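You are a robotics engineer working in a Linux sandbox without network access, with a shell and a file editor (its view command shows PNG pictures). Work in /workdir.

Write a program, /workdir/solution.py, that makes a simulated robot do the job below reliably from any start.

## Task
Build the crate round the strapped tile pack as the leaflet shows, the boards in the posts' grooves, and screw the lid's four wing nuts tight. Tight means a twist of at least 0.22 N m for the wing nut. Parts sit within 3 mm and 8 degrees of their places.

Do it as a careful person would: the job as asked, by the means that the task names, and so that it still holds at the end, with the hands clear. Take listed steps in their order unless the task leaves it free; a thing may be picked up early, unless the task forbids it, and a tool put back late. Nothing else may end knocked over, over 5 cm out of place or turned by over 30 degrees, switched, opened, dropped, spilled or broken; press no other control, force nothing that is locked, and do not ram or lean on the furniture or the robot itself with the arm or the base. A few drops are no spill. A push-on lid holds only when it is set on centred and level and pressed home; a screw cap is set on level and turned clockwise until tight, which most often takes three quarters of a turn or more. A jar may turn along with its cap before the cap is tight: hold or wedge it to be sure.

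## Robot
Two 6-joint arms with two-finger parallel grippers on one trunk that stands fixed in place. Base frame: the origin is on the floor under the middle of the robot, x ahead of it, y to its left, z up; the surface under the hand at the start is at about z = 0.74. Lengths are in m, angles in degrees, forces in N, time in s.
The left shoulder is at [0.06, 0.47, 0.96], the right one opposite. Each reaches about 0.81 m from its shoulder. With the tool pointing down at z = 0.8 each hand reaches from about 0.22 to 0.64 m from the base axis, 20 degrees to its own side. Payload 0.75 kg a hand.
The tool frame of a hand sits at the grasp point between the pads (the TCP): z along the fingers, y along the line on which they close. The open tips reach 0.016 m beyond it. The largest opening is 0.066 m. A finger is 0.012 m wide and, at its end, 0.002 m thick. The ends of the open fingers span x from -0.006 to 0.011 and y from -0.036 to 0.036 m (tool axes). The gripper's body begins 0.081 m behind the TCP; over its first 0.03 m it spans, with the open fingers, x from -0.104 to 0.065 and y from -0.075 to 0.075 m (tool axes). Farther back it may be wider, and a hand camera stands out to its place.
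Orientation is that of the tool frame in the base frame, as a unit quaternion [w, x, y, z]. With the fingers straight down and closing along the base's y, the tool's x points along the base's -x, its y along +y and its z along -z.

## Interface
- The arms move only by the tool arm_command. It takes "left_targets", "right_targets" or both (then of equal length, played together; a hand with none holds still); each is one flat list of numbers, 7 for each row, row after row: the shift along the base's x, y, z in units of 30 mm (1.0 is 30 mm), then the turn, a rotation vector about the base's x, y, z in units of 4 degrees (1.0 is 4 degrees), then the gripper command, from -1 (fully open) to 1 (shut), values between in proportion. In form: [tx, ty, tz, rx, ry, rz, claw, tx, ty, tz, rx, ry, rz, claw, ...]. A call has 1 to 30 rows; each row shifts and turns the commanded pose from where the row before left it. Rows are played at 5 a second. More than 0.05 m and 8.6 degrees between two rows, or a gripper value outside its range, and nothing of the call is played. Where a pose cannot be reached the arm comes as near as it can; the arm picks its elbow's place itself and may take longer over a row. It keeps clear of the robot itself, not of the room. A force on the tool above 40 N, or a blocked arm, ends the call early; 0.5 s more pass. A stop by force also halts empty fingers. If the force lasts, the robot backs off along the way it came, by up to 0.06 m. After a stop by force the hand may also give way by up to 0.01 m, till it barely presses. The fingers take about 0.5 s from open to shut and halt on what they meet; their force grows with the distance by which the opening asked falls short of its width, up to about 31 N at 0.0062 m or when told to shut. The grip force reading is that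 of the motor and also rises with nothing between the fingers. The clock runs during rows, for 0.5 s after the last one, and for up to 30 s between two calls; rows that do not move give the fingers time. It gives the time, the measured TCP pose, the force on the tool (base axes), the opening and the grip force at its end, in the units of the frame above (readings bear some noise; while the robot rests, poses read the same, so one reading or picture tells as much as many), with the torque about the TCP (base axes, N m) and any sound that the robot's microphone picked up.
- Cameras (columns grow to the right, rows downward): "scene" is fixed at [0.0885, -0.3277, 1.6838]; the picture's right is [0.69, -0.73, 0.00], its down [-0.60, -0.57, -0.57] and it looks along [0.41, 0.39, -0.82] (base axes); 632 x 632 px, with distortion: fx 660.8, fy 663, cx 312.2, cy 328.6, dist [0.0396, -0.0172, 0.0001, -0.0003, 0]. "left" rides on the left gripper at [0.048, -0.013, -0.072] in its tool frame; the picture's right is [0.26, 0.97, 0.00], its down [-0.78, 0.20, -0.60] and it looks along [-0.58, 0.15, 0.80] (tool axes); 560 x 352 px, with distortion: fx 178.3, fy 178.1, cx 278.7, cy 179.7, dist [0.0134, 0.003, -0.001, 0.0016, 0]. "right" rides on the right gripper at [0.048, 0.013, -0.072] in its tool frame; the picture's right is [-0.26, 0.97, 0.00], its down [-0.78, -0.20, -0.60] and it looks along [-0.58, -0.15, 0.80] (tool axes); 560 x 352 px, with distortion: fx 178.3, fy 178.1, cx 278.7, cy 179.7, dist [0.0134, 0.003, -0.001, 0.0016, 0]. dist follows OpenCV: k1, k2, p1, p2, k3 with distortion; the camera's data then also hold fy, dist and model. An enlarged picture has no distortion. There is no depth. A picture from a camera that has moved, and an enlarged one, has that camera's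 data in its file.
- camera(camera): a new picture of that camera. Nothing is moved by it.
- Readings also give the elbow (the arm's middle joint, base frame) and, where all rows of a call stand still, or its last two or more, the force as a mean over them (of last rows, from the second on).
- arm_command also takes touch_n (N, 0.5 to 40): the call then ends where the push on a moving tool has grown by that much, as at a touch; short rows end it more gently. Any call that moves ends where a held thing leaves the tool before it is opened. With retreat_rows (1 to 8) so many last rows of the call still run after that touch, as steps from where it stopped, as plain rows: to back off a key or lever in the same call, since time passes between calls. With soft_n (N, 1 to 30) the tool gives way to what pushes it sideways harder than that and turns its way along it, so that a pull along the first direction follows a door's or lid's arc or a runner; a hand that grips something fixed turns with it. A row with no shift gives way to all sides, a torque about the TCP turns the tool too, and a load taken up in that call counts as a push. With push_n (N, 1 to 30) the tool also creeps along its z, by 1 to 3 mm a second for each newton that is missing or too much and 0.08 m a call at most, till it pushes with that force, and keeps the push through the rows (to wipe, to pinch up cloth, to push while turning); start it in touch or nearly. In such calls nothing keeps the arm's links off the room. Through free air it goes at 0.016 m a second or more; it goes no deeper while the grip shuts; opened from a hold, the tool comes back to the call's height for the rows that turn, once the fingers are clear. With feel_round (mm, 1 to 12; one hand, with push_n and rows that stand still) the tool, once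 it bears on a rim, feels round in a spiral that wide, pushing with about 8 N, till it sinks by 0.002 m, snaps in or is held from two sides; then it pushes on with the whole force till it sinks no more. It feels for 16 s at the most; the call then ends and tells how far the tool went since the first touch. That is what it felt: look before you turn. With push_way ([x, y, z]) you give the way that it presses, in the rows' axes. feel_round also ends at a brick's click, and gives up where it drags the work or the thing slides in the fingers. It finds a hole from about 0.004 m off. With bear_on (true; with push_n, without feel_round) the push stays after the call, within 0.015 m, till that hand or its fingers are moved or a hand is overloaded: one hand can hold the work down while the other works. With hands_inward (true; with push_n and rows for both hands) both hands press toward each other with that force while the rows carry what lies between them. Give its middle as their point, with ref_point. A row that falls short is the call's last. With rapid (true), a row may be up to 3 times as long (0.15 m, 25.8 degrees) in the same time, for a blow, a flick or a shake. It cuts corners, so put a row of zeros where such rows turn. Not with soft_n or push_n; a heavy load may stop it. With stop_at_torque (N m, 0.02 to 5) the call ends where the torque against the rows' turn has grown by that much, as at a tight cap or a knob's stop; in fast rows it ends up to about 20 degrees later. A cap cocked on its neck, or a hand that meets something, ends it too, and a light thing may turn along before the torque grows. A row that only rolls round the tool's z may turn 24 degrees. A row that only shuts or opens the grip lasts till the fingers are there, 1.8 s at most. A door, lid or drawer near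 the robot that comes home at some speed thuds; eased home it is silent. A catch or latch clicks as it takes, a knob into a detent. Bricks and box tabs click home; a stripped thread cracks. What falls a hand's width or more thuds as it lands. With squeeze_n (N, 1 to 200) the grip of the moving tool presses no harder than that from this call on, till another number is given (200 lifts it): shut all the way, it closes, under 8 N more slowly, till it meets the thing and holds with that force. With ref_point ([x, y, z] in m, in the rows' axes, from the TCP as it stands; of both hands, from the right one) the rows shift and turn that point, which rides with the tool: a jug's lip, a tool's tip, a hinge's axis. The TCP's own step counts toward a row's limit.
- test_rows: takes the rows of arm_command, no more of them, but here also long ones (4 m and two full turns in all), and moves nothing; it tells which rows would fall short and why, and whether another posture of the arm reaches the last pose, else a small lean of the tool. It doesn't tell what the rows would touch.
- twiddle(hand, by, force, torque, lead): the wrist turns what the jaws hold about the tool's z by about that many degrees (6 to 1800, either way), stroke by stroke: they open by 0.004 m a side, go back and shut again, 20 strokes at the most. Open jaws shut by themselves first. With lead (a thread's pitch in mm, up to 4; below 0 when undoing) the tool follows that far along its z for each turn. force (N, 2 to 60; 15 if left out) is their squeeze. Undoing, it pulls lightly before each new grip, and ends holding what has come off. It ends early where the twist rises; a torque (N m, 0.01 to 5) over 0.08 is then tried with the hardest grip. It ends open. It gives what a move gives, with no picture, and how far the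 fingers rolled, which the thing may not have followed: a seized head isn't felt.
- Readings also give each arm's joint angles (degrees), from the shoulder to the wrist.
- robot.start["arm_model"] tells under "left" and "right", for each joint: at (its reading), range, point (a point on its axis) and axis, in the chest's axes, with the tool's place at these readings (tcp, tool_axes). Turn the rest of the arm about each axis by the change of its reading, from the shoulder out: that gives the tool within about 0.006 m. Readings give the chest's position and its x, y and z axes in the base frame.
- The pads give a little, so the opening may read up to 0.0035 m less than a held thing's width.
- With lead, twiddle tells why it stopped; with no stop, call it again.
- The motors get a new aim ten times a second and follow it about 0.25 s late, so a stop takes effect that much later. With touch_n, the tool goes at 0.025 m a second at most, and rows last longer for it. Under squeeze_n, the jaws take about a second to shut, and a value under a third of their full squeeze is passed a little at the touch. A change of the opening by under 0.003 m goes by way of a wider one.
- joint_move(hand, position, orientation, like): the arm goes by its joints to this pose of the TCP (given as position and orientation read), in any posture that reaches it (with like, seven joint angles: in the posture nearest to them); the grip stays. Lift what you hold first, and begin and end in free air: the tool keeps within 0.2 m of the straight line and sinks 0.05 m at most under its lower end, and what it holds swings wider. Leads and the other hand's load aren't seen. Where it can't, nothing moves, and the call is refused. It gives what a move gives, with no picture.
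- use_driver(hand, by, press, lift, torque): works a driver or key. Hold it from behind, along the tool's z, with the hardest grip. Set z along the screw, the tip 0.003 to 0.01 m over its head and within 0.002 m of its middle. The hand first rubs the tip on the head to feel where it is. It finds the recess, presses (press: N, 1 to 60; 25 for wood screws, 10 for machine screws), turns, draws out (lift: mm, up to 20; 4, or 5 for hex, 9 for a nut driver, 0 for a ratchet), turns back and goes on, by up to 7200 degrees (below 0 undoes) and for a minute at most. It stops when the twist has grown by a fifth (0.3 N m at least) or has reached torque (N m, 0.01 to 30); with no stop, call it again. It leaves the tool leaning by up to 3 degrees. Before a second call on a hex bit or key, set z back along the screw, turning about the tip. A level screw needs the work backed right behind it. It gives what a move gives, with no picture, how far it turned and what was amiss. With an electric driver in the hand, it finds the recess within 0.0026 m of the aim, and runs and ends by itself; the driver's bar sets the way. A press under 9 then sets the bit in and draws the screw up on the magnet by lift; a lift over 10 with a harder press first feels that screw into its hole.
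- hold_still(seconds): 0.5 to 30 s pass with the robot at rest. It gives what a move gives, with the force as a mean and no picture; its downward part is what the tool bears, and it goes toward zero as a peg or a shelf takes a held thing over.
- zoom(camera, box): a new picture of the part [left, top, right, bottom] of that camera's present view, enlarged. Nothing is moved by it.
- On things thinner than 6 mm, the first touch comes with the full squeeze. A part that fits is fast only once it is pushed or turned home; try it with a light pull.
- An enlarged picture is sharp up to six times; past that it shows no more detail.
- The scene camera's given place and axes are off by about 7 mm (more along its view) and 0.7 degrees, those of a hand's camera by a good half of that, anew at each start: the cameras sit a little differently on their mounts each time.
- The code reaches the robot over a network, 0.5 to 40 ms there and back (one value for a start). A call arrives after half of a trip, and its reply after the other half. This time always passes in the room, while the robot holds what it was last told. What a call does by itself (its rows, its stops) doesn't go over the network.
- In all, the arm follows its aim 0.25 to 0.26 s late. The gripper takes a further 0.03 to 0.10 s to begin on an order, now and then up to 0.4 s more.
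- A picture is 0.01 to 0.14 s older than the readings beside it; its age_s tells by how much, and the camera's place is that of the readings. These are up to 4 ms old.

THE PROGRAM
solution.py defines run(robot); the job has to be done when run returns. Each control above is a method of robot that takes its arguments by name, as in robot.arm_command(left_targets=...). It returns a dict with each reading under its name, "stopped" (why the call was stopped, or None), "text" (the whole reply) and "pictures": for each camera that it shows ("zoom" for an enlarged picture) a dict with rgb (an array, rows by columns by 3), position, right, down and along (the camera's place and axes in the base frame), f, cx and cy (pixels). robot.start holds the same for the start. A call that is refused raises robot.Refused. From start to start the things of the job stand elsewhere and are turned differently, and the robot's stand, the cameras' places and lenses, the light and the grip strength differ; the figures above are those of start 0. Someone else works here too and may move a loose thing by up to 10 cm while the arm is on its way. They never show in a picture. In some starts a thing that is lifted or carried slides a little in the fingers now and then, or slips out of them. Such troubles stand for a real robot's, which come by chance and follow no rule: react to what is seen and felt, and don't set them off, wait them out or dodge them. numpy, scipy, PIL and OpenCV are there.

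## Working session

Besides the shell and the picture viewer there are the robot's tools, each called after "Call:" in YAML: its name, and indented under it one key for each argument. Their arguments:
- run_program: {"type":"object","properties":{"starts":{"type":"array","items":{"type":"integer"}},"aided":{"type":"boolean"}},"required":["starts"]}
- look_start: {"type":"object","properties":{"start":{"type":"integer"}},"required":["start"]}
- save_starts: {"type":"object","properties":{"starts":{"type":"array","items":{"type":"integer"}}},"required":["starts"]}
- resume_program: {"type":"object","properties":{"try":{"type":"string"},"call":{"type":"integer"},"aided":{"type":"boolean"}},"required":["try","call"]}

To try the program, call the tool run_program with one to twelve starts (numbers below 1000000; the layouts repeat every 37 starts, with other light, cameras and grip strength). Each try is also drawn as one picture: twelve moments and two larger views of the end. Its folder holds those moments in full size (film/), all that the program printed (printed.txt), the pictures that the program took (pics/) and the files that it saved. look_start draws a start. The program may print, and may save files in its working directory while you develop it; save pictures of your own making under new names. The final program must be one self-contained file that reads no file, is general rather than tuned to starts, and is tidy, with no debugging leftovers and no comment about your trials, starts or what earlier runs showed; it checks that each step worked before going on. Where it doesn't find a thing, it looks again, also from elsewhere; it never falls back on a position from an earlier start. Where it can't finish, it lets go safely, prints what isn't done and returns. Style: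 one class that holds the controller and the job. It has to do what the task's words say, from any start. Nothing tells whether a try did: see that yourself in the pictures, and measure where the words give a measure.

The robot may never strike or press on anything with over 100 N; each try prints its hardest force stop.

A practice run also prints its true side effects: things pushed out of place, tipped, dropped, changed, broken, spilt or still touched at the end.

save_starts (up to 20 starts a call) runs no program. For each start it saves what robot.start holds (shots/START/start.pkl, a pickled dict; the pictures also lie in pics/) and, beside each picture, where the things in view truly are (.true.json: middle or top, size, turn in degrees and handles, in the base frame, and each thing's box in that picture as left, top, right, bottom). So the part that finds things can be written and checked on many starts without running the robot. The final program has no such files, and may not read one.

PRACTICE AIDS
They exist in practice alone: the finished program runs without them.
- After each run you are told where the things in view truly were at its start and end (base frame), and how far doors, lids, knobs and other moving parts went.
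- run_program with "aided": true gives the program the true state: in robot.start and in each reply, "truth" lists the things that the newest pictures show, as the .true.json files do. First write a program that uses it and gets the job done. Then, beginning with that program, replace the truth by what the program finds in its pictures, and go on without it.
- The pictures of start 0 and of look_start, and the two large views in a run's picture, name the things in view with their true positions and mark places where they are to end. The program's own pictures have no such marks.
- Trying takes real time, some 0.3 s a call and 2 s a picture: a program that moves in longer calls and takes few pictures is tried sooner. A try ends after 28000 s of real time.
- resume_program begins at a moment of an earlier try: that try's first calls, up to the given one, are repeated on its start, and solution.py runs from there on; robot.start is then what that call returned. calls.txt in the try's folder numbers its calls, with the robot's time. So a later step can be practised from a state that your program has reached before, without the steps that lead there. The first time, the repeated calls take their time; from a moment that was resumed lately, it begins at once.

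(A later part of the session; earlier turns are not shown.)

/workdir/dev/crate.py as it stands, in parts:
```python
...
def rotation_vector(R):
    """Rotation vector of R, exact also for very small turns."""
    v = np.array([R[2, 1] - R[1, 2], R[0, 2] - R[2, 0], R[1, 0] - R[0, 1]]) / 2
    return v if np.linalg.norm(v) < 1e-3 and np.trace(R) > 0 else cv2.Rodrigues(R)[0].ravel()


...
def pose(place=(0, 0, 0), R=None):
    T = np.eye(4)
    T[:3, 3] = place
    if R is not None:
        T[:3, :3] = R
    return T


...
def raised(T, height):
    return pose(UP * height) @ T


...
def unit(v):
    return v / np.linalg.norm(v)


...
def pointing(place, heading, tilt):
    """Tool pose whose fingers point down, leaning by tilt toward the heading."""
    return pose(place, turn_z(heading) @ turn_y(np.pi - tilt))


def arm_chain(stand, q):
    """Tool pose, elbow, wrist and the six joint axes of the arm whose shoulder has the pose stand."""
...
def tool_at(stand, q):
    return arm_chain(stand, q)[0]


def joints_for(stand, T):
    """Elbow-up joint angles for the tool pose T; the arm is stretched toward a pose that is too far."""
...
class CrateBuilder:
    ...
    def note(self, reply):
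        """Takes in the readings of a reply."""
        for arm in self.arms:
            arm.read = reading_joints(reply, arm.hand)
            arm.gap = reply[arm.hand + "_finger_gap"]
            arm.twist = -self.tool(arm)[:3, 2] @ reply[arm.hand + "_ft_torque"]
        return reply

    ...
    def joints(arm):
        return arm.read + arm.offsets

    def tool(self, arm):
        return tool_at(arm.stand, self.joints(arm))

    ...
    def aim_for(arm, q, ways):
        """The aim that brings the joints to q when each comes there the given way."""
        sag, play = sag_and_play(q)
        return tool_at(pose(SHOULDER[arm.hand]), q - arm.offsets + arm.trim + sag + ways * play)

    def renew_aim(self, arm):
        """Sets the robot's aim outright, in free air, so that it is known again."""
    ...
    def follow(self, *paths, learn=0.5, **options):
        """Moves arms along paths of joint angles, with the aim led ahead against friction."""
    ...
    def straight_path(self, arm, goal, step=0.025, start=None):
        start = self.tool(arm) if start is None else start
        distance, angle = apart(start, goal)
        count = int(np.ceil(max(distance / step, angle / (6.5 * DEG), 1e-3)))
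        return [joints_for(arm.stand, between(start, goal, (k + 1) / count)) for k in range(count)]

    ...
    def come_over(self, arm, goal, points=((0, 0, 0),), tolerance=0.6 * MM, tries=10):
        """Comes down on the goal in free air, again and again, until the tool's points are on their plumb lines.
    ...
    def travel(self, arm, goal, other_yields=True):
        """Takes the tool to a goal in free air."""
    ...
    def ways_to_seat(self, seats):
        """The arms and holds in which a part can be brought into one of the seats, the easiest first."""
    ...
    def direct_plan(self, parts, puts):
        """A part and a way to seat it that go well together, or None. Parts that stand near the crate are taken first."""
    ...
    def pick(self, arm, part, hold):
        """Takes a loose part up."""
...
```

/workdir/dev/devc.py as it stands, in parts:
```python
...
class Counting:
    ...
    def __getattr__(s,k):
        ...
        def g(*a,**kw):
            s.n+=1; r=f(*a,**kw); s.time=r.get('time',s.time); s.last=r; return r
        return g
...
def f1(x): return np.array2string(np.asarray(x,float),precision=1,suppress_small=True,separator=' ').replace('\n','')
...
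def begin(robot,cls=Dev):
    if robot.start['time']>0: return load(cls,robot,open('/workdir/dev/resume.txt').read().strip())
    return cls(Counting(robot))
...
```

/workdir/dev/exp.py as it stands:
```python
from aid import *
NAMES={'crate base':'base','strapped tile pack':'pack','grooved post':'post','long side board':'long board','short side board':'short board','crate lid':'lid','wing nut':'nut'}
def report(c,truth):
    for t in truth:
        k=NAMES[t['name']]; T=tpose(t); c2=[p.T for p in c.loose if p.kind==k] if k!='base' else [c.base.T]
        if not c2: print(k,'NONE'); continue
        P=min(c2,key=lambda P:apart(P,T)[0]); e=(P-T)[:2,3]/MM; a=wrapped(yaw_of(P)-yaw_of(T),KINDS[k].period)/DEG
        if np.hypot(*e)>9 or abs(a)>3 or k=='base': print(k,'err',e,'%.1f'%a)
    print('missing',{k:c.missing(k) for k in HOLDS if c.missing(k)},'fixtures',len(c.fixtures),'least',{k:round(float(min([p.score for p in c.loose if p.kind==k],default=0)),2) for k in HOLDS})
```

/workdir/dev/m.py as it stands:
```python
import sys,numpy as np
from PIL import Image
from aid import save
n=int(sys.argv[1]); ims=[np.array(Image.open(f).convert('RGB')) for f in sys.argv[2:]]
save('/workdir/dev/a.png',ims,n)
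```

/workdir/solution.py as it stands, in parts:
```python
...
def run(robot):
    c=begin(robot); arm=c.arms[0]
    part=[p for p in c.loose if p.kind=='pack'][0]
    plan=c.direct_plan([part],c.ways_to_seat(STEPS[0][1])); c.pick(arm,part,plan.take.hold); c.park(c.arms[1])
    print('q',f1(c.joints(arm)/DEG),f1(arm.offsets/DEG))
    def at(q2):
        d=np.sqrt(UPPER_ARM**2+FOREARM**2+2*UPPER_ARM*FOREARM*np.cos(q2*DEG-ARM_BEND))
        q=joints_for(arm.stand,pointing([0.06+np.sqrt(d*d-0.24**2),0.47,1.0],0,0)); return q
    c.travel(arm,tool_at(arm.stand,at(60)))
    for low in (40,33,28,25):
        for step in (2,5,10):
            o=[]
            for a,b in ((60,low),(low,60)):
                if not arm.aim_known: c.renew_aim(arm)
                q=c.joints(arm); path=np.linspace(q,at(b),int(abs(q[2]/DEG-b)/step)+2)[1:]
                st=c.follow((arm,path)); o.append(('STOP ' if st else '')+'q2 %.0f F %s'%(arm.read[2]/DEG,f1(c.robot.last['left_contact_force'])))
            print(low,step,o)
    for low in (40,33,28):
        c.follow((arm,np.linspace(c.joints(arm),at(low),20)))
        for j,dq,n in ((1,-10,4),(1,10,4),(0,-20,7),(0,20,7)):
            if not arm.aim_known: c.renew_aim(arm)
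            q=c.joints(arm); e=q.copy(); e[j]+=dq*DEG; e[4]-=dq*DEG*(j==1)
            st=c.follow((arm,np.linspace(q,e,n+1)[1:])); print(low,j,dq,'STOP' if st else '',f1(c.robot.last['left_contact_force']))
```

```bash
cd /workdir/runs; awk '$1>=848 && $1<=1012' 034_start14/log.txt | cut -c1-200 | grep -v "  over"; awk '$1>=865 && $1<=878' 034_start14/log.txt | cut -c1-160; cd ../dev; python3 m.py 2 ../runs/034_start14/dbg/0912* ../runs/034_start14/dbg/0945* 
```

```text
848 1025s measure [ 0.5 -0.   0.7][ 0.1 -0.1  0. ] 0.55/1169 | [ 0.3  0.4 -0.9][-0.3  0.1  0.2] 0.38/816 | [-0.1 -0.4  0.4][ 0.2 -0.2 -0.6] 0.57/555 | [-0.4 -0.7  0.5][-0.3 -0.2  0.6] 0.59/399 cam [-1
848 1025s seated [ 0.3 -0.  -1.5][-0.2 -0.   0.1] 0.38
848 1025s PLAN lid right tilt 30 [  0.   0. 132.] from [ 521.7 -131.3] short 0 cost 6.6
850 1030s refit lid [ 1.4 -2.8  0.1][-0.1 -0.2 -0.1] 0.56/0.26/240
853 1032s refit lid [-0.2 -0.   0.2][-0.2 -0.2 -0.1] 0.54/0.24/213
854 1034s grasp [-1.1  0.1  0.8]
855 1035s shut 21.
857 1037s grip right [ 1.8  0.1 -0.3][0.1 0.1 0. ] 0.62/0.29/114
861 1047s grip right [-0.4  0.1  0.1][ 0.1 -0.1  0. ] 0.59/0.26/114
865 1047s measure [-0.7 -3.3 -0.2][-0.1 -0.4 -0.2] 0.49/548 | [-0.6  0.3  0. ][-0.  -0.2 -0. ] 0.72/737 cam [-1.  -1.  -1.4][ 0.2 -0.1  0.2]
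865 1047s align [[-4.4 -6.7 14.7] [-4.4 -7.7 15.9] [-3.7 -7.7 15.4] [-3.7 -6.7 14.2]]
878 1063s measure [0.4 0.2 1. ][ 0.  -0.9  0.1] 0.64/390 | [0.6 0.2 0. ][ 0.  -0.1  0.1] 0.69/872 cam [-1.3 -1.3 -1.7][ 0.2 -0.   0.2]
878 1063s align [[-1.5  0.1  1.5] [-1.5 -0.5  4.6] [-1.1 -0.5  4.7] [-1.   0.1  1.7]]
887 1072s measure [ 1.  -0.2  0.9][-0.1 -0.4 -0.2] 0.69/351 | [-0.7  0.3 -0.1][-0.   0.2 -0. ] 0.71/892 cam [-0.7 -1.8 -0.9][ 0.  -0.2  0.2]
887 1072s align [[-0.6  0.4  3. ] [-0.6  0.6  3.6] [-0.8  0.6  3.1] [-0.8  0.4  2.5]]
901 1090s measure [-0.3 -0.5  0.7][-0.2 -0.2 -0. ] 0.70/360 | [ 0.2  0.2 -0.1][-0.2 -0.5 -0. ] 0.72/906 cam [-0.5 -2.3 -1.1][ 0.  -0.2  0.1]
901 1090s align [[-1.1 -0.3  0.5] [-1.1  0.1  1.6] [-1.4  0.   0.6] [-1.4 -0.3 -0.5]]
912 1102s measure [-0.6 -0.5  0.3][-0.2 -0.1  0.1] 0.71/359 | [ 0.7  0.  -0. ][-0.2 -0.2  0. ] 0.71/908 cam [-0.3 -2.5 -1.8][ 0.  -0.1 -0.1]
912 1102s align [[-0.2  0.1  1.7] [-0.2  0.3  1.9] [-0.3  0.3  1.8] [-0.3  0.1  1.5]]
917 1104s measure [0.1 0.1 0.2][-0.  -0.1  0. ] 0.72/358 | [ 0.3 -0.1 -0. ][-0.3 -1.1  0. ] 0.73/922 cam [-0.  -2.4 -1.6][ 0.  -0.1 -0.2]
917 1104s align [[ 0.7  0.6 -5.5] [ 0.7  0.4 -0.8] [ 0.9  0.4 -1.6] [ 0.9  0.6 -6.3]]
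931 1122s measure [ 0.2 -0.7 -0.2][-0.1 -0.   0.1] 0.72/354 | [ 0.3 -0.1 -0.1][-0.5 -0.8 -0. ] 0.72/920 cam [-0.3 -2.2 -1.6][ 0.  -0.1 -0.3]
931 1122s align [[-1.2  1.  -2.2] [-1.3  1.3 -1. ] [-1.5  1.3 -1.3] [-1.5  1.  -2.5]]
945 1139s measure [-0.6 -0.4  0. ][-0.1  0.1 -0.7] 0.71/359 | [-0.1  0.1 -1.1][-0.1  0.1  0. ] 0.29/902 cam [ 0.3 -1.1 -1.1][ 0.4 -0.4  0.1]
945 1139s align [[-0.8 -1.3  2.1] [-0.8  1.   1.2] [-2.5  1.   1.8] [-2.5 -1.3  2.8]]
955 1150s measure [ 4.3 -0.8  0.1][-0.   0.1  0.9] 0.74/274 | [ 1.9 -0.6  0.8][-0.5 -2.   0.1] 0.48/800 cam [-3.7 -0.3  3.8][ 0.6  0.3 -0.6]
955 1150s align [[ 5.   0.   3. ] [ 4.9 -2.3  7.4] [ 6.7 -2.3  6.8] [ 6.7 -0.   2.4]]
969 1168s measure [ 0.6 -3.2  0. ][ 0.2 -0.1  0.1] 0.65/335 | [ 0.2 -0.7 -0.3][-0.5 -0.9  0.1] 0.44/888 cam [-1.6 -0.9  3.7][ 0.6 -0.  -0.9]
969 1168s align [[ 0.4 -3.2  1.1] [ 0.4 -4.   3.4] [ 0.9 -4.   3.8] [ 1.  -3.2  1.5]]
983 1186s measure [4.8 0.3 0.3][-0.  0.  3.] 0.21/294 | [-1.2  0.3  1.9][-0.5 -2.3  0.1] 0.44/934 cam [-4.9  2.6  5. ][ 1.2  0.1 -0.5]
983 1186s TROUBLE the crate is not where it was ['<lambda>', 'fill_seat', 'enter', 'measure']
987 1195s grip right [-1.1  0.3  2.4][-0.1 -2.3 -0.1] 0.32/0.16/129
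995 1206s refit lid [ 0.  -0.1 -1. ][-0.2  0.1  0.3] 0.62/0.30/216
995 1206s PLAN lid right tilt 30 [  0.   0. 132.] from [ 548.1 -123.5] short 0 cost 6.8
997 1207s refit lid [ 0.2 -0.1  0.5][-0.1  0.1 -0.1] 0.61/0.36/236
1000 1210s refit lid [-0.2 -0.2  0.5][-0.2  0.1  0. ] 0.52/0.16/212
1001 1212s grasp [-1.4 -0.2  0.3]
1002 1212s shut 21.4
1004 1214s grip right [ 0.8 -0.2 -0.1][-0.2 -0.1  0.1] 0.51/0.21/118
1006 1220s grip right [-0.1 -0.1  0. ][-0.2  0.1  0.1] 0.59/0.29/117
1010 1220s measure [-0.9  2.  -0.3][ 0.1 -0.1  3.1] 0.21/444 | [-0.  -0.1  0. ][-0.3 -0.1  0.1] 0.70/844 cam [ 0.2 -1.4 -2.1][ 0.1 -0.2 -0. ]
1010 1220s TROUBLE the crate is not where it was ['<lambda>', 'fill_seat', 'enter', 'measure']
865 1047s measure [-0.7 -3.3 -0.2][-0.1 -0.4 -0.2] 0.49/548 | [-0.6  0.3  0. ][-0.  -0.2 -0. ] 0.72/737 cam [-1.  -1.  -1.4][ 0.2 -0.1  0.2]
865 1047s align [[-4.4 -6.7 14.7] [-4.4 -7.7 15.9] [-3.7 -7.7 15.4] [-3.7 -6.7 14.2]]
866 1049s   over [[-0.4  0.9 -1.5] [-0.4  0.9 -1.7] [-0.4  0.9 -0.7] [-0.4  0.9 -0.5]] [ 0.5 -0.1 -0.3]
867 1051s   over [[-0.8  1.   0.3] [-1.6  1.   0.8] [-1.6  0.4  0.1] [-0.8  0.4 -0.4]] [-0.2  0.2  0.4]
868 1053s   over [[-0.  -0.1  2.3] [ 0.5 -0.1  2.6] [ 0.5  0.3  2.4] [-0.   0.3  2. ]] [-0.2  0.1 -0.1]
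869 1054s   over [[1.  1.1 0.8] [1.1 1.1 1.6] [1.1 1.1 1. ] [1.  1.1 0.1]] [-0.3  0.3  0.2]
870 1056s   over [[-0.8 -0.8 -3.2] [-0.8 -0.8 -3.6] [-0.8 -0.8 -3.5] [-0.8 -0.8 -3.1]] [ 0.  -0.2 -0. ]
871 1058s   over [[-0.9 -2.2 -0.2] [-0.9 -2.2 -0.8] [-0.9 -2.2 -0.9] [-0.9 -2.2 -0.3]] [-0.  -0.2  0.1]
872 1060s   over [[-1.   0.7  3. ] [-0.8  0.7  3.3] [-0.8  0.9  3. ] [-1.   0.9  2.7]] [-0.2  0.1 -0. ]
873 1061s   over [[ 2.3 -0.4  1.1] [ 2.3 -0.5  0.8] [ 2.3 -0.4  0.9] [ 2.3 -0.4  1.1]] [ 0.  -0.1 -0. ]
874 1063s   over [[ 0.1  0.4  0.1] [-0.4  0.4 -0.5] [-0.4  0.  -0.4] [ 0.1  0.   0.2]] [ 0.1 -0.2  0.2]
878 1063s measure [0.4 0.2 1. ][ 0.  -0.9  0.1] 0.64/390 | [0.6 0.2 0. ][ 0.  -0.1  0.1] 0.69/872 cam [-1.3 -1.3 -1.7][ 0.2 -0.   0.2]
878 1063s align [[-1.5  0.1  1.5] [-1.5 -0.5  4.6] [-1.1 -0.5  4.7] [-1.   0.1  1.7]]
```

View /workdir/dev/a.png

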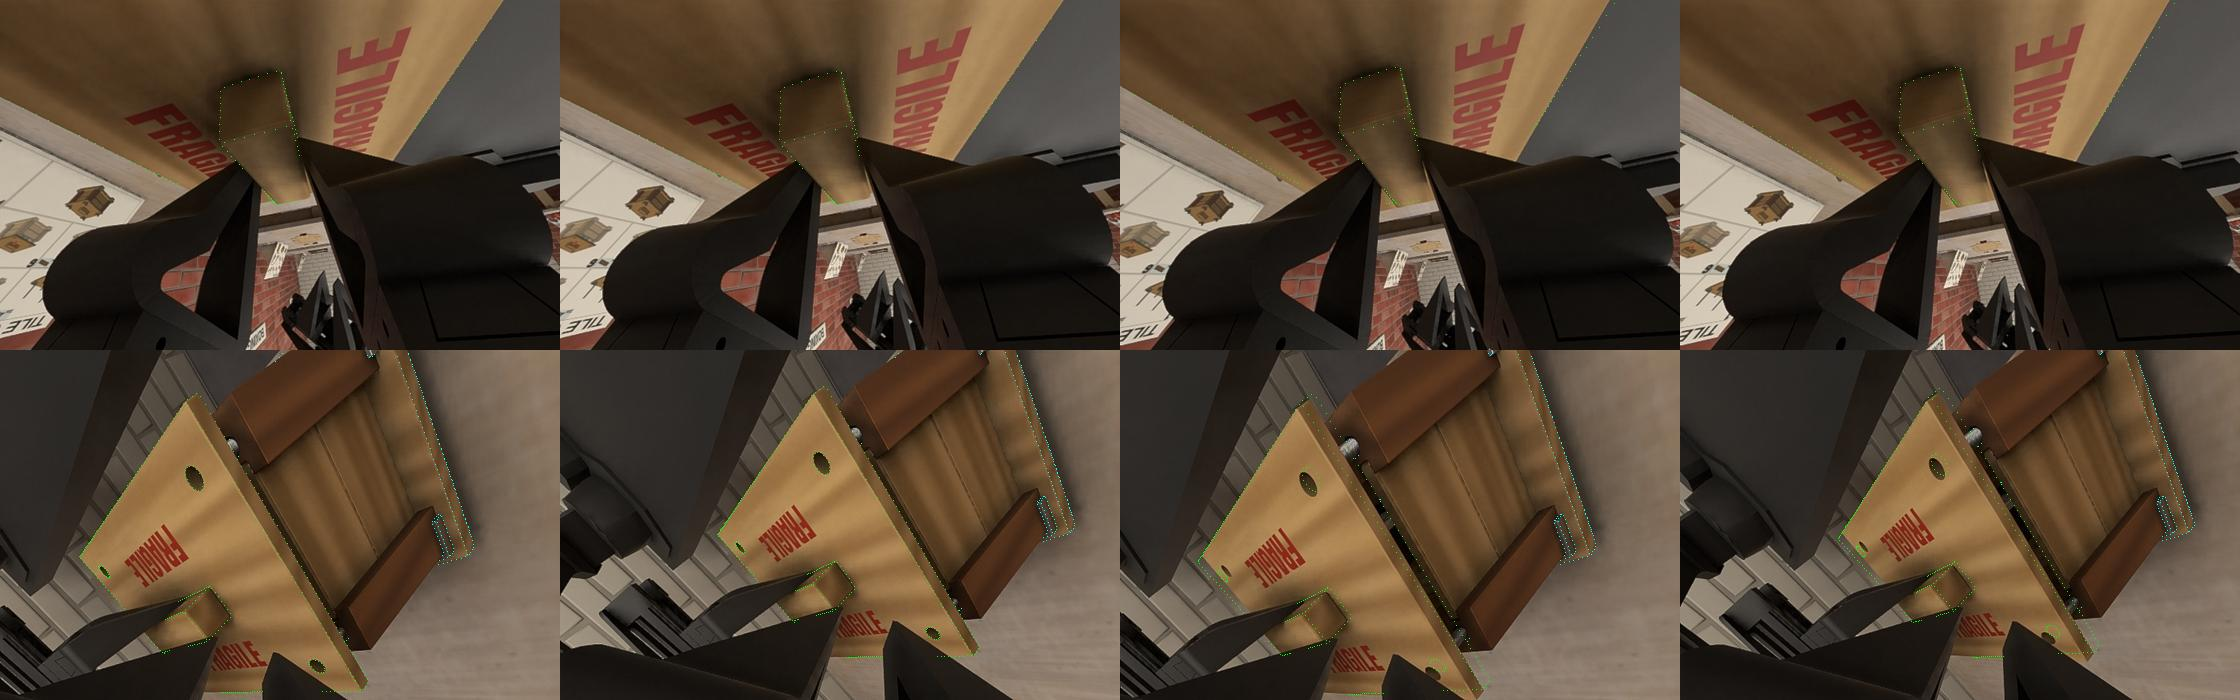

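```bash
cd /workdir; python3 - <<'E'
s=open('solution.py').read()
s=s.replace("c.travel(arm,tool_at(arm.stand,at(60)))","c.follow((arm,np.linspace(c.joints(arm),joints_for(arm.stand,pointing([0.52,0.33,1.0],0,0)),10))); c.follow((arm,np.linspace(c.joints(arm),at(60),10)))")
open('solution.py','w').write(s)
E
cat runs/035_start26/log.txt | tail -5 | cut -c1-200
```

```text
197 226s refit pack [-0.5 -0.1 -0.1][-0.1  0.5  0.1] 0.60/0.52/300
198 228s grasp [1.6 0.1 1. ]
199 229s shut 24.
202 232s grip left [-0.5 -0.1  1.2][-0.1  0.2 -0. ] 0.72/0.63/168
206 243s stopped stopped in row 9 (left hand): the force on the tool passed its limit at 40 N (the readings are from after the stop); the commanded pose is now the measured one
```

Call:
resume_program:
  try: "034_start26"
  call: 191

```text
start 26: the program ran to its end; ended at 323 s after 83 calls; force stops 33, the hardest at 40 N; side effects: cr pack is still touched; picture: runs/036_start26/film.png
truly, at the start (base frame, m): crate base middle [0.507, -0.04, 0.815], turned 26.0 degrees; strapped tile pack middle [0.588, 0.297, 0.79], turned -21.0 degrees; grooved post middle [0.285, 0.246, 0.792], turned -133.0 degrees; grooved post middle [0.268, -0.008, 0.792], turned 109.0 degrees; grooved post middle [0.34, 0.031, 0.792], turned -127.0 degrees; grooved post middle [0.345, 0.319, 0.792], turned 154.0 degrees; long side board middle [0.407, 0.161, 0.774], turned -91.0 degrees; long side board middle [0.447, 0.16, 0.774], turned -91.0 degrees; long side board middle [0.487, 0.16, 0.774], turned -91.0 degrees; long side board middle [0.527, 0.159, 0.774], turned -91.0 degrees; short side board middle [0.367, -0.316, 0.774], turned 34.0 degrees; short side board middle [0.344, -0.283, 0.774],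 turned 34.0 degrees; short side board middle [0.322, -0.25, 0.774], turned 34.0 degrees; short side board middle [0.3, -0.216, 0.774], turned 34.0 degrees; crate lid middle [0.522, -0.268, 0.756], turned -88.0 degrees; wing nut middle [0.446, -0.469, 0.75], turned 113.0 degrees
truly, at the end (base frame, m): crate base middle [0.295, -0.029, 0.815], turned 90.0 degrees; strapped tile pack middle [0.627, 0.421, 0.79], turned -5.0 degrees; grooved post middle [0.285, 0.246, 0.792], turned -133.0 degrees; grooved post middle [0.462, 0.447, 0.792], turned -150.0 degrees; grooved post middle [0.461, 0.322, 0.792], turned -91.0 degrees; grooved post middle [0.345, 0.319, 0.792], turned 154.0 degrees; long side board middle [0.407, 0.161, 0.774], turned -91.0 degrees; long side board middle [0.447, 0.16, 0.774], turned -91.0 degrees; long side board middle [0.487, 0.16, 0.774], turned -91.0 degrees; long side board middle [0.527, 0.159, 0.774], turned -91.0 degrees; short side board middle [0.367, -0.316, 0.774], turned 34.0 degrees; short side board middle [0.344, -0.283, 0.774], turned 34.0 degrees; short side board middle [0.322, -0.25, 0.774], turned 34.0 degrees; short side board middle [0.3, -0.216, 0.774], turned 34.0 degrees; crate lid middle [0.522, -0.268, 0.756], turned -88.0 degrees; wing nut middle [0.446, -0.469, 0.75], turned 113.0 degrees
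q [-17.7  50.4  51.6  -0.   81.6   2.4] [-0.4  0.2 -0.1  1.8 -0.5 -0.8]
40 2 ['STOP q2 49 F [ 7.6 -1.9 -0.7]', 'STOP q2 52 F [-24.1   2.8  -6.4]']
40 5 ['STOP q2 48 F [10.2 -0.4  0.5]', 'STOP q2 51 F [-15.2   1.4  -5.9]']
40 10 ['STOP q2 47 F [11.1 -0.1 -1. ]', 'STOP q2 51 F [-26.2   1.3  -9.6]']
33 2 ['q2 34 F [ -4.1  -0.2 -14.8]', 'STOP q2 36 F [-35.9  -0.8 -16.4]']
33 5 ['q2 33 F [ -2.4   0.6 -12.8]', 'STOP q2 35 F [-35.6   0.1 -17.9]']
33 10 ['q2 34 F [ 8.5 -0.3 -4.9]', 'STOP q2 40 F [-29.4  -0.8 -12. ]']
28 2 ['STOP q2 31 F [-10.5   0.1  -6.9]', 'STOP q2 33 F [ 0.   0.6 -2.5]']
28 5 ['STOP q2 30 F [-6.1  0.5 -4.8]', 'STOP q2 32 F [-9.4  0.7 -6. ]']
28 10 ['STOP q2 30 F [-7.4 -0.2 -4.7]', 'STOP q2 32 F [-36.1  -0.2 -16.7]']
25 2 ['STOP q2 30 F [13.3 -0.4  2. ]', 'STOP q2 31 F [-29.    0.4 -12.7]']
25 5 ['q2 26 F [-32.4  -1.  -15.9]', 'STOP q2 30 F [-32.9   0.  -16.3]']
25 10 ['q2 27 F [-31.4   0.1 -15.2]', 'STOP q2 33 F [-26.7  -0.6 -13.5]']
40 1 -10 STOP [-5.4 -0.2 -3.9]
40 1 10  [-6.8 -0.1 -2.2]
40 0 -20  [-26.3   9.4  -9.6]
40 0 20  [26.9  0.3 -4.5]
33 1 -10 STOP [ 8.1  0.1 -0.9]
33 1 10 STOP [-31.5   0.   -2.7]
33 0 -20  [ 26.3 -10.5  -4. ]
33 0 20 STOP [-26.7   0.5  -4.6]
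28 1 -10 STOP [-35.7   1.5  -5.4]
28 1 10 STOP [-19.6   1.4  -3.6]
28 0 -20  [-5.5  2.6 -6.7]
28 0 20 STOP [-38.3   2.7  -4.5]
```

View /workdir/runs/036_start26/film.png

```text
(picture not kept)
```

```bash
cd /workdir/runs; grep stopped 036_start26/log.txt | cut -c1-260 | head -8; ls 036_start26/film 034_start26/pics | head -30
```

```text
207 244s stopped stopped in row 5 (left hand): the force on the tool passed its limit at 40 N (the readings are from after the stop); the commanded pose is now the measured one
208 246s stopped stopped in row 5 (left hand): the force on the tool passed its limit at 40 N (the readings are from after the stop); the commanded pose is now the measured one
210 248s stopped stopped in row 7 (left hand): the force on the tool passed its limit at 40 N (the readings are from after the stop); the commanded pose is now the measured one
212 250s stopped stopped in row 4 (left hand): the force on the tool passed its limit at 40 N (the readings are from after the stop); the commanded pose is now the measured one
214 253s stopped stopped in row 6 (left hand): the force on the tool passed its limit at 40 N (the readings are from after the stop); the commanded pose is now the measured one
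216 254s stopped stopped in row 4 (left hand): the force on the tool passed its limit at 40 N (the readings are from after the stop); the commanded pose is now the measured one
218 256s stopped stopped in row 5 (left hand): the force on the tool passed its limit at 40 N (the readings are from after the stop); the commanded pose is now the measured one
220 258s stopped stopped in row 4 (left hand): the force on the tool passed its limit at 40 N (the readings are from after the stop); the commanded pose is now the measured one
034_start26/pics:
000_left.json
000_left.png
000_right.json
000_right.png
000_scene.json
000_scene.png
001_zoom.json
001_zoom.png
004_zoom.json
004_zoom.png
007_zoom.json
007_zoom.png
009_zoom.json
009_zoom.png
012_zoom.json
012_zoom.png
014_zoom.json
014_zoom.png
017_zoom.json
017_zoom.png
019_zoom.json
019_zoom.png
022_zoom.json
022_zoom.png
024_zoom.json
024_zoom.png
027_zoom.json
027_zoom.png
032_zoom.json
```

```bash
cd /workdir; cat > solution.py <<'E'
import sys; sys.path.insert(0,'/workdir/dev')
from devc import *
def run(robot):
    c=begin(robot); arm=c.arms[0]
    part=[p for p in c.loose if p.kind=='pack'][0]
    plan=c.direct_plan([part],c.ways_to_seat(STEPS[0][1])); c.pick(arm,part,plan.take.hold)
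    def tau():
        T,el,wr,ax=arm_chain(arm.stand,c.joints(arm)); r=c.robot.last
        lev=T[:3,3]-np.array([arm.stand[:3,3]]*2+[el]+[wr]*3)
        t=np.cross(ax,lev)@r['left_contact_force']+ax@r['left_ft_torque']
        return 'q2 %.0f z %.2f F %s tau %s lag %s'%(arm.read[2]/DEG,T[2,3],f1(r['left_contact_force']),f1(t[[0,1,2,4]]),f1((joints_for(pose(SHOULDER['left']),arm.aim)-arm.read)[[0,1,2,4]]/DEG))
    def at(q2):
        d=np.sqrt(UPPER_ARM**2+FOREARM**2+2*UPPER_ARM*FOREARM*np.cos(q2*DEG-ARM_BEND))
        return joints_for(arm.stand,pointing([0.06+np.sqrt(d*d-0.24**2),0.47,1.0],0,0))
    def go(q,step):
        if not arm.aim_known: c.renew_aim(arm)
        q0=c.joints(arm); return c.follow((arm,np.linspace(q0,q,int(np.abs(q-q0).max()/(step*DEG))+2)[1:]),learn=0)
    def reach(q):
        for k in range(8):
            if not go(q,1.0): return k
        return 99
    print('picked',tau())
    print(reach(at(70)),tau())
    for q2 in (70,55,45,36):
        for name,dq in (('sh up',[0,-8,0,0,8,0]),('sh dn',[0,6,0,0,-6,0]),('el flex',[0,0,10,0,-10,0]),('in',[0,-7,14,0,-7,0]),('waist',[20,0,0,0,0,0])):
            o=[]
            for step in (1,2.5,5):
                n=reach(at(q2)); st=go(at(q2)+np.array(dq)*DEG,step); o.append('%d%s'%(n,'STOP' if st else 'ok'))
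                if step==1: t=tau()
            print(q2,name,o,t)
E
```

```text
(no output)
```

Call:
resume_program:
  try: "034_start26"
  call: 191

```text
start 26: the program crashed; ended at 232 s after 11 calls; force stops 0; side effects: cr pack is still touched; picture: runs/037_start26/film.png
truly, at the start (base frame, m): crate base middle [0.507, -0.04, 0.815], turned 26.0 degrees; strapped tile pack middle [0.588, 0.297, 0.79], turned -21.0 degrees; grooved post middle [0.285, 0.246, 0.792], turned -133.0 degrees; grooved post middle [0.268, -0.008, 0.792], turned 109.0 degrees; grooved post middle [0.34, 0.031, 0.792], turned -127.0 degrees; grooved post middle [0.345, 0.319, 0.792], turned 154.0 degrees; long side board middle [0.407, 0.161, 0.774], turned -91.0 degrees; long side board middle [0.447, 0.16, 0.774], turned -91.0 degrees; long side board middle [0.487, 0.16, 0.774], turned -91.0 degrees; long side board middle [0.527, 0.159, 0.774], turned -91.0 degrees; short side board middle [0.367, -0.316, 0.774], turned 34.0 degrees; short side board middle [0.344, -0.283, 0.774], turned 34.0 degrees; short side board middle [0.322, -0.25, 0.774], turned 34.0 degrees; short side board middle [0.3, -0.216, 0.774], turned 34.0 degrees; crate lid middle [0.522, -0.268, 0.756], turned -88.0 degrees; wing nut middle [0.446, -0.469, 0.75], turned 113.0 degrees
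truly, at the end (base frame, m): crate base middle [0.295, -0.029, 0.815], turned 90.0 degrees; strapped tile pack middle [0.577, 0.299, 0.806], turned -21.0 degrees; grooved post middle [0.285, 0.246, 0.792], turned -133.0 degrees; grooved post middle [0.462, 0.447, 0.792], turned -150.0 degrees; grooved post middle [0.461, 0.322, 0.792], turned -91.0 degrees; grooved post middle [0.345, 0.319, 0.792], turned 154.0 degrees; long side board middle [0.407, 0.161, 0.774], turned -91.0 degrees; long side board middle [0.447, 0.16, 0.774], turned -91.0 degrees; long side board middle [0.487, 0.16, 0.774], turned -91.0 degrees; long side board middle [0.527, 0.159, 0.774], turned -91.0 degrees; short side board middle [0.367, -0.316, 0.774], turned 34.0 degrees; short side board middle [0.344, -0.283, 0.774], turned 34.0 degrees; short side board middle [0.322, -0.25, 0.774], turned 34.0 degrees; short side board middle [0.3, -0.216, 0.774], turned 34.0 degrees; crate lid middle [0.522, -0.268, 0.756], turned -88.0 degrees; wing nut middle [0.295, -0.387, 0.75], turned -16.0 degrees
Traceback (most recent call last):
  File "solution.py", line 22, in run
    print('picked',tau())
                   ~~~^^
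  File "solution.py", line 10, in tau
    t=np.cross(ax,lev)@r['left_contact_force']+ax@r['left_ft_torque']
                       ~^^^^^^^^^^^^^^^^^^^^^^
KeyError: 'left_contact_force'
```

```bash
cd /workdir; sed -i "s/s.last=r; return r/s.last=r if 'left_contact_force' in r else s.last; return r/" dev/devc.py; grep -c "else s.last" dev/devc.py
```

```text
1
```

Call:
resume_program:
  try: "034_start26"
  call: 191

```text
start 26: the program ran to its end; ended at 608 s after 205 calls; force stops 45, the hardest at 40 N; side effects: cr pack is still touched; picture: runs/038_start26/film.png
truly, at the start (base frame, m): crate base middle [0.507, -0.04, 0.815], turned 26.0 degrees; strapped tile pack middle [0.588, 0.297, 0.79], turned -21.0 degrees; grooved post middle [0.285, 0.246, 0.792], turned -133.0 degrees; grooved post middle [0.268, -0.008, 0.792], turned 109.0 degrees; grooved post middle [0.34, 0.031, 0.792], turned -127.0 degrees; grooved post middle [0.345, 0.319, 0.792], turned 154.0 degrees; long side board middle [0.407, 0.161, 0.774], turned -91.0 degrees; long side board middle [0.447, 0.16, 0.774], turned -91.0 degrees; long side board middle [0.487, 0.16, 0.774], turned -91.0 degrees; long side board middle [0.527, 0.159, 0.774], turned -91.0 degrees; short side board middle [0.367, -0.316, 0.774], turned 34.0 degrees; short side board middle [0.344, -0.283, 0.774], turned 34.0 degrees; short side board middle [0.322, -0.25, 0.774], turned 34.0 degrees; short side board middle [0.3, -0.216, 0.774], turned 34.0 degrees; crate lid middle [0.522, -0.268, 0.756], turned -88.0 degrees; wing nut middle [0.446, -0.469, 0.75], turned 113.0 degrees
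truly, at the end (base frame, m): crate base middle [0.295, -0.029, 0.815], turned 90.0 degrees; strapped tile pack middle [0.565, 0.65, 0.957], turned 19.0 degrees; grooved post middle [0.285, 0.246, 0.792], turned -133.0 degrees; grooved post middle [0.462, 0.447, 0.792], turned -150.0 degrees; grooved post middle [0.461, 0.322, 0.792], turned -91.0 degrees; grooved post middle [0.345, 0.319, 0.792], turned 154.0 degrees; long side board middle [0.407, 0.161, 0.774], turned -91.0 degrees; long side board middle [0.447, 0.16, 0.774], turned -91.0 degrees; long side board middle [0.487, 0.16, 0.774], turned -91.0 degrees; long side board middle [0.527, 0.159, 0.774], turned -91.0 degrees; short side board middle [0.367, -0.316, 0.774], turned 34.0 degrees; short side board middle [0.344, -0.283, 0.774], turned 34.0 degrees; short side board middle [0.322, -0.25, 0.774], turned 34.0 degrees; short side board middle [0.3, -0.216, 0.774], turned 34.0 degrees; crate lid middle [0.522, -0.268, 0.756], turned -88.0 degrees; wing nut middle [0.295, -0.387, 0.75], turned -16.0 degrees
picked q2 52 z 0.85 F [ -6.8   2.7 -13.4] tau [0.2 7.8 5.3 0.9] lag [-0.1 -3.5 -1.5  0.6]
1 q2 70 z 0.99 F [26.8  0.  -2.4] tau [-0.   1.5 -5.6 -5.7] lag [ 0.2 -3.5 -0.4  0.2]
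70 sh up ['0ok', '0ok', '0ok'] q2 70 z 1.05 F [20.3  1.1 -4.2] tau [ 0.4  3.3 -2.8 -4.5] lag [ 0.  -3.5 -0.1 -0. ]
70 sh dn ['0ok', '0ok', '0ok'] q2 70 z 0.95 F [ 3.8 -0.3  2.4] tau [-0.1 -0.9 -1.3 -0.4] lag [ 0.1 -0.6 -0.4  0. ]
70 el flex ['0ok', '0ok', '0ok'] q2 80 z 0.94 F [23.1  1.3 -4.7] tau [ 0.6  2.1 -4.5 -4.3] lag [ 0.1 -3.5  0.4 -0.9]
70 in ['0ok', '0ok', '0ok'] q2 84 z 0.98 F [24.2 -0.2 -3.3] tau [-0.1  2.1 -4.8 -4.5] lag [ 0.2 -3.7  0.5 -0.8]
70 waist ['0ok', '0ok', '0ok'] q2 70 z 0.99 F [  2.2  -0.2 -11.8] tau [-0.5  5.2  2.7 -0.8] lag [ 0.3 -3.2 -0.3 -0.5]
55 sh up ['0ok', '0ok', '0ok'] q2 55 z 1.06 F [  9.9  -1.1 -10. ] tau [-0.6  5.6  1.3 -2.1] lag [ 0.1 -4.3  0.2 -0.7]
55 sh dn ['0ok', '0ok', '0ok'] q2 55 z 0.94 F [-1.1 -0.9 -0.3] tau [-0.4  0.5  0.7  0.6] lag [ 0.  -1.1 -0.  -0.6]
55 el flex ['0ok', '0ok', '0ok'] q2 65 z 0.94 F [25.9  0.4 -2.9] tau [ 0.2  1.3 -5.  -4.9] lag [-0.  -3.6  0.6 -1. ]
55 in ['0ok', '0ok', '0ok'] q2 69 z 0.98 F [29.8 -0.9 -1.6] tau [-0.4  1.6 -5.9 -5.6] lag [ 0.1 -4.   0.4 -0.7]
55 waist ['0ok', '0ok', '0ok'] q2 55 z 1.00 F [22.6  8.  -2.1] tau [-0.1  1.9 -3.8 -4.8] lag [ 0.1 -3.  -0.6  0.1]
45 sh up ['0ok', '0ok', '0STOP'] q2 46 z 1.06 F [21.9 -0.4 -3.8] tau [-0.2  3.7 -2.1 -4.8] lag [-0.1 -3.7 -0.4 -0. ]
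45 sh dn ['0ok', '1ok', '0ok'] q2 45 z 0.94 F [ 4.9 -0.2  2.2] tau [-0.2 -1.  -1.3 -0.6] lag [-0.  -1.  -0.3 -0.1]
45 el flex ['0ok', '0ok', '0ok'] q2 55 z 0.94 F [35.3  0.4 -3.9] tau [ 0.2  1.5 -6.3 -6.7] lag [-0.  -3.9 -0.2 -0.2]
45 in ['0ok', '0ok', '0ok'] q2 59 z 0.98 F [34.1  0.7  0.5] tau [ 0.3  0.7 -6.8 -6.5] lag [-0.1 -3.8 -0.1 -0.3]
45 waist ['0ok', '0ok', '0ok'] q2 46 z 0.99 F [21.7  8.1 -4.6] tau [ 0.1  3.4 -2.3 -4.4] lag [ 0.4 -3.1 -1.5  0.4]
36 sh up ['0STOP', '0STOP', '0STOP'] q2 37 z 0.99 F [12.7  0.   3.5] tau [ 0.  -1.1 -2.5 -2.2] lag [-0.1 -1.5 -0.6  0.2]
36 sh dn ['0ok', '99ok', '99ok'] q2 37 z 0.94 F [6.  0.  1.7] tau [ 0.  -0.8 -1.2 -0.9] lag [ 0.1 -0.6 -0.8  0.1]
36 el flex ['99STOP', '99STOP', '0ok'] q2 40 z 0.94 F [-9.1  0.3 -4.7] tau [0.1 2.8 3.1 1.8] lag [-0.1 -1.6 -0.6  0.2]
36 in ['0STOP', '0STOP', '0STOP'] q2 38 z 0.98 F [-10.4  -0.5  -6.7] tau [-0.3  3.4  3.5  2. ] lag [-0.1 -1.5 -0.6  0.2]
36 waist ['0ok', '0ok', '0ok'] q2 37 z 1.00 F [ -2.2  -1.2 -11.4] tau [-0.2  5.8  3.4  0.2] lag [ 0.1 -2.9 -0.8 -0.1]
```

```bash
cd /workdir; cat > solution.py <<'E'
import sys; sys.path.insert(0,'/workdir/dev')
from devc import *
def run(robot):
    c=begin(robot); arm=c.arms[0]
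    part=[p for p in c.loose if p.kind=='pack'][0]
    plan=c.direct_plan([part],c.ways_to_seat(STEPS[0][1])); c.pick(arm,part,plan.take.hold)
    def F(): return 'q2 %.0f z %.2f F %s'%(arm.read[2]/DEG,c.tool(arm)[2,3],f1(c.robot.last['left_contact_force']))
    def at(q2):
        d=np.sqrt(UPPER_ARM**2+FOREARM**2+2*UPPER_ARM*FOREARM*np.cos(q2*DEG-ARM_BEND))
        return joints_for(arm.stand,pointing([0.06+np.sqrt(d*d-0.2**2),0.47,0.96],0,0))
    def go(qs,step):
        if not arm.aim_known: c.renew_aim(arm)
        qs=[c.joints(arm),*qs]; path=[x for a,b in zip(qs,qs[1:]) for x in np.linspace(a,b,int(np.abs(b-a).max()/(step*DEG))+2)[1:]]
        return c.follow((arm,path),learn=0)
    def stair(b,eps,step):
        a=c.joints(arm); m=(a+b)/2; k=m.copy(); k[1:3]=np.minimum(a,b)[1:3]-eps*DEG; k[4]-=(k-m)[1:3].sum()
        return go([k,b],step)
    go([joints_for(arm.stand,raised(c.tool(arm),0.12))],1)
    for k in range(4):
        if not stair(at(70),2,2): break
    print(F())
    for q2 in (40,31):
        for eps,step in ((0.5,2.5),(1.5,2.5),(1.5,5),(3,4)):
            o=[]
            for target in (q2,58):
                st=stair(at(target),eps,step); o.append(('STOP ' if st else 'ok ')+F())
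            print(q2,eps,step,o)
        stair(at(q2),1.5,2.5); n=0
        for k in range(3):
            try: c.come_over(arm,tool_at(arm.stand,at(q2)),tries=2,tolerance=0.01*MM)
            except RuntimeError: n+=1; c.renew_aim(arm)
        print('cycles stopped',n,F())
        for k in range(2):
            print([bool(c.follow((arm,c.straight_path(arm,pose([0,0,dz])@c.tool(arm),0.006)),learn=0)) for dz in (-0.03,0.03)],F())
        print(stair(at(58),1.5,2.5))
E
```

```text
(no output)
```

Call:
resume_program:
  try: "034_start26"
  call: 191

```text
start 26: the program ran to its end; ended at 319 s after 77 calls; force stops 27, the hardest at 40 N; side effects: cr pack is still touched; picture: runs/039_start26/film.png
truly, at the start (base frame, m): crate base middle [0.507, -0.04, 0.815], turned 26.0 degrees; strapped tile pack middle [0.588, 0.297, 0.79], turned -21.0 degrees; grooved post middle [0.285, 0.246, 0.792], turned -133.0 degrees; grooved post middle [0.268, -0.008, 0.792], turned 109.0 degrees; grooved post middle [0.34, 0.031, 0.792], turned -127.0 degrees; grooved post middle [0.345, 0.319, 0.792], turned 154.0 degrees; long side board middle [0.407, 0.161, 0.774], turned -91.0 degrees; long side board middle [0.447, 0.16, 0.774], turned -91.0 degrees; long side board middle [0.487, 0.16, 0.774], turned -91.0 degrees; long side board middle [0.527, 0.159, 0.774], turned -91.0 degrees; short side board middle [0.367, -0.316, 0.774], turned 34.0 degrees; short side board middle [0.344, -0.283, 0.774], turned 34.0 degrees; short side board middle [0.322, -0.25, 0.774], turned 34.0 degrees; short side board middle [0.3, -0.216, 0.774], turned 34.0 degrees; crate lid middle [0.522, -0.268, 0.756], turned -88.0 degrees; wing nut middle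 [0.446, -0.469, 0.75], turned 113.0 degrees
truly, at the end (base frame, m): crate base middle [0.295, -0.029, 0.815], turned 90.0 degrees; strapped tile pack middle [0.6, 0.468, 0.896], turned 0.0 degrees; grooved post middle [0.285, 0.246, 0.792], turned -133.0 degrees; grooved post middle [0.462, 0.447, 0.792], turned -150.0 degrees; grooved post middle [0.461, 0.322, 0.792], turned -91.0 degrees; grooved post middle [0.345, 0.319, 0.792], turned 154.0 degrees; long side board middle [0.407, 0.161, 0.774], turned -91.0 degrees; long side board middle [0.447, 0.16, 0.774], turned -91.0 degrees; long side board middle [0.487, 0.16, 0.774], turned -91.0 degrees; long side board middle [0.527, 0.159, 0.774], turned -91.0 degrees; short side board middle [0.367, -0.316, 0.774], turned 34.0 degrees; short side board middle [0.344, -0.283, 0.774], turned 34.0 degrees; short side board middle [0.322, -0.25, 0.774], turned 34.0 degrees; short side board middle [0.3, -0.216, 0.774], turned 34.0 degrees; crate lid middle [0.522, -0.268, 0.756], turned -88.0 degrees; wing nut middle [0.295, -0.387, 0.75], turned -16.0 degrees
q2 35 z 0.96 F [-7.1  2.5 -4. ]
40 0.5 2.5 ['STOP q2 35 z 0.96 F [ 7.9 -1.5 -0.7]', 'STOP q2 36 z 0.97 F [13.4 -0.9  1.4]']
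40 1.5 2.5 ['ok q2 40 z 0.95 F [ 6.4 -0.6  1.2]', 'STOP q2 41 z 0.95 F [11.6  0.4  2.1]']
40 1.5 5 ['ok q2 41 z 0.95 F [ 9.6 -0.3  2.1]', 'STOP q2 42 z 0.95 F [-12.7  -0.7  -5. ]']
40 3 4 ['ok q2 42 z 0.95 F [ 5.1 -0.7  1.2]', 'STOP q2 42 z 0.95 F [14.8  0.4  0.7]']
cycles stopped 3 q2 42 z 0.95 F [-18.6  -0.5 -14.5]
[False, False] q2 44 z 0.94 F [-24.7  -0.7 -13.7]
[False, False] q2 45 z 0.93 F [-23.5  -1.2 -13.1]
stopped in row 4 (left hand): the force on the tool passed its limit at 40 N (the readings are from after the stop); the commanded pose is now the measured one
31 0.5 2.5 ['ok q2 32 z 0.96 F [-23.1   0.5  -8.3]', 'STOP q2 32 z 0.96 F [-14.6   0.3  -6.5]']
31 1.5 2.5 ['STOP q2 32 z 0.96 F [8.8 0.7 1.1]', 'STOP q2 33 z 0.95 F [-0.7 -0.8 -3.3]']
31 1.5 5 ['STOP q2 34 z 0.95 F [-1.9  0.2 -2.3]', 'STOP q2 34 z 0.95 F [13.9 -0.2  0.8]']
31 3 4 ['STOP q2 31 z 0.97 F [-28.   -0.7 -12.2]', 'STOP q2 31 z 0.97 F [ 2.5  0.5 -0.6]']
cycles stopped 3 q2 31 z 0.96 F [-0.4 -0.3 -8.2]
[True, False] q2 27 z 0.97 F [-35.6   0.1 -14.1]
[True, True] q2 31 z 0.94 F [ 9.6 -0.4  0.4]
stopped in row 4 (left hand): the force on the tool passed its limit at 40 N (the readings are from after the stop); the commanded pose is now the measured one
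```

```bash
cd /workdir; cat > solution.py <<'E'
import sys; sys.path.insert(0,'/workdir/dev')
from devc import *
def run(robot):
    c=begin(robot); arm=c.arms[0]
    part=[p for p in c.loose if p.kind=='pack'][0]
    def F(): return 'q2 %.0f z %.2f F %s'%(arm.read[2]/DEG,c.tool(arm)[2,3],f1(c.robot.last['left_contact_force']))
    def at(q2):
        d=np.sqrt(UPPER_ARM**2+FOREARM**2+2*UPPER_ARM*FOREARM*np.cos(q2*DEG-ARM_BEND))
        return joints_for(arm.stand,pointing([0.06+np.sqrt(d*d-0.22**2),0.47,0.98],0,0))
    def go(qs,step,**o):
        if not arm.aim_known: c.renew_aim(arm)
        qs=[c.joints(arm),*qs]; path=[x for a,b in zip(qs,qs[1:]) for x in np.linspace(a,b,int(np.abs(b-a).max()/(step*DEG))+2)[1:]]
        return c.follow((arm,path),learn=0,**o)
    def jm(q):
        aim=c.aim_for(arm,q,0); turn=rotation_vector(aim[:3,:3]); half=np.linalg.norm(turn)/2
        r=c.note(c.robot.joint_move(hand=arm.hand,position=aim[:3,3].tolist(),orientation=np.r_[np.cos(half),unit(turn)*np.sin(half)].tolist(),like=np.insert(q*JOINT_SIGNS[arm.hand]/DEG,2,0).tolist()))
        arm.aim=aim; arm.aim_known=not r['stopped']
        return r['stopped']
    def ordered(b):
        a=c.joints(arm); m=(a+b)/2; out=[]
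        for d1,d2 in ((a[1],a[2]-1.5*DEG),(b[1]-3*DEG,a[2]-3*DEG),(b[1]-1.5*DEG,a[2]-3*DEG)):
            k=a.copy(); k[1:3]=d1,d2; k[4]-=(k-a)[1:3].sum(); out+=[k,k]
        return go(out+[b],2.5)
    def tests():
        for q2 in (42,36,31):
            for name,f in (('plain',lambda q:go([q],2.5)),('ordered',ordered),('rapid',lambda q:go([q],2.5,rapid=True)),('jm',jm)):
                o=['out '+('STOP ' if go([at(q2)],2.5) else 'ok ')+F()]
                o.append(name+(' STOP ' if f(at(62)) else ' ok ')+F()); print(q2,o)
    c.travel(arm,tool_at(arm.stand,at(62))); tests()
    if arm.read[2]<50*DEG: print('stuck'); return
    plan=c.direct_plan([part],c.ways_to_seat(STEPS[0][1])); c.pick(arm,part,plan.take.hold)
    go([joints_for(arm.stand,pointing([0.55,0.31,0.97],0,0))],1); print('loaded',go([at(62)],1),F()); tests()
E
```

```text
(no output)
```

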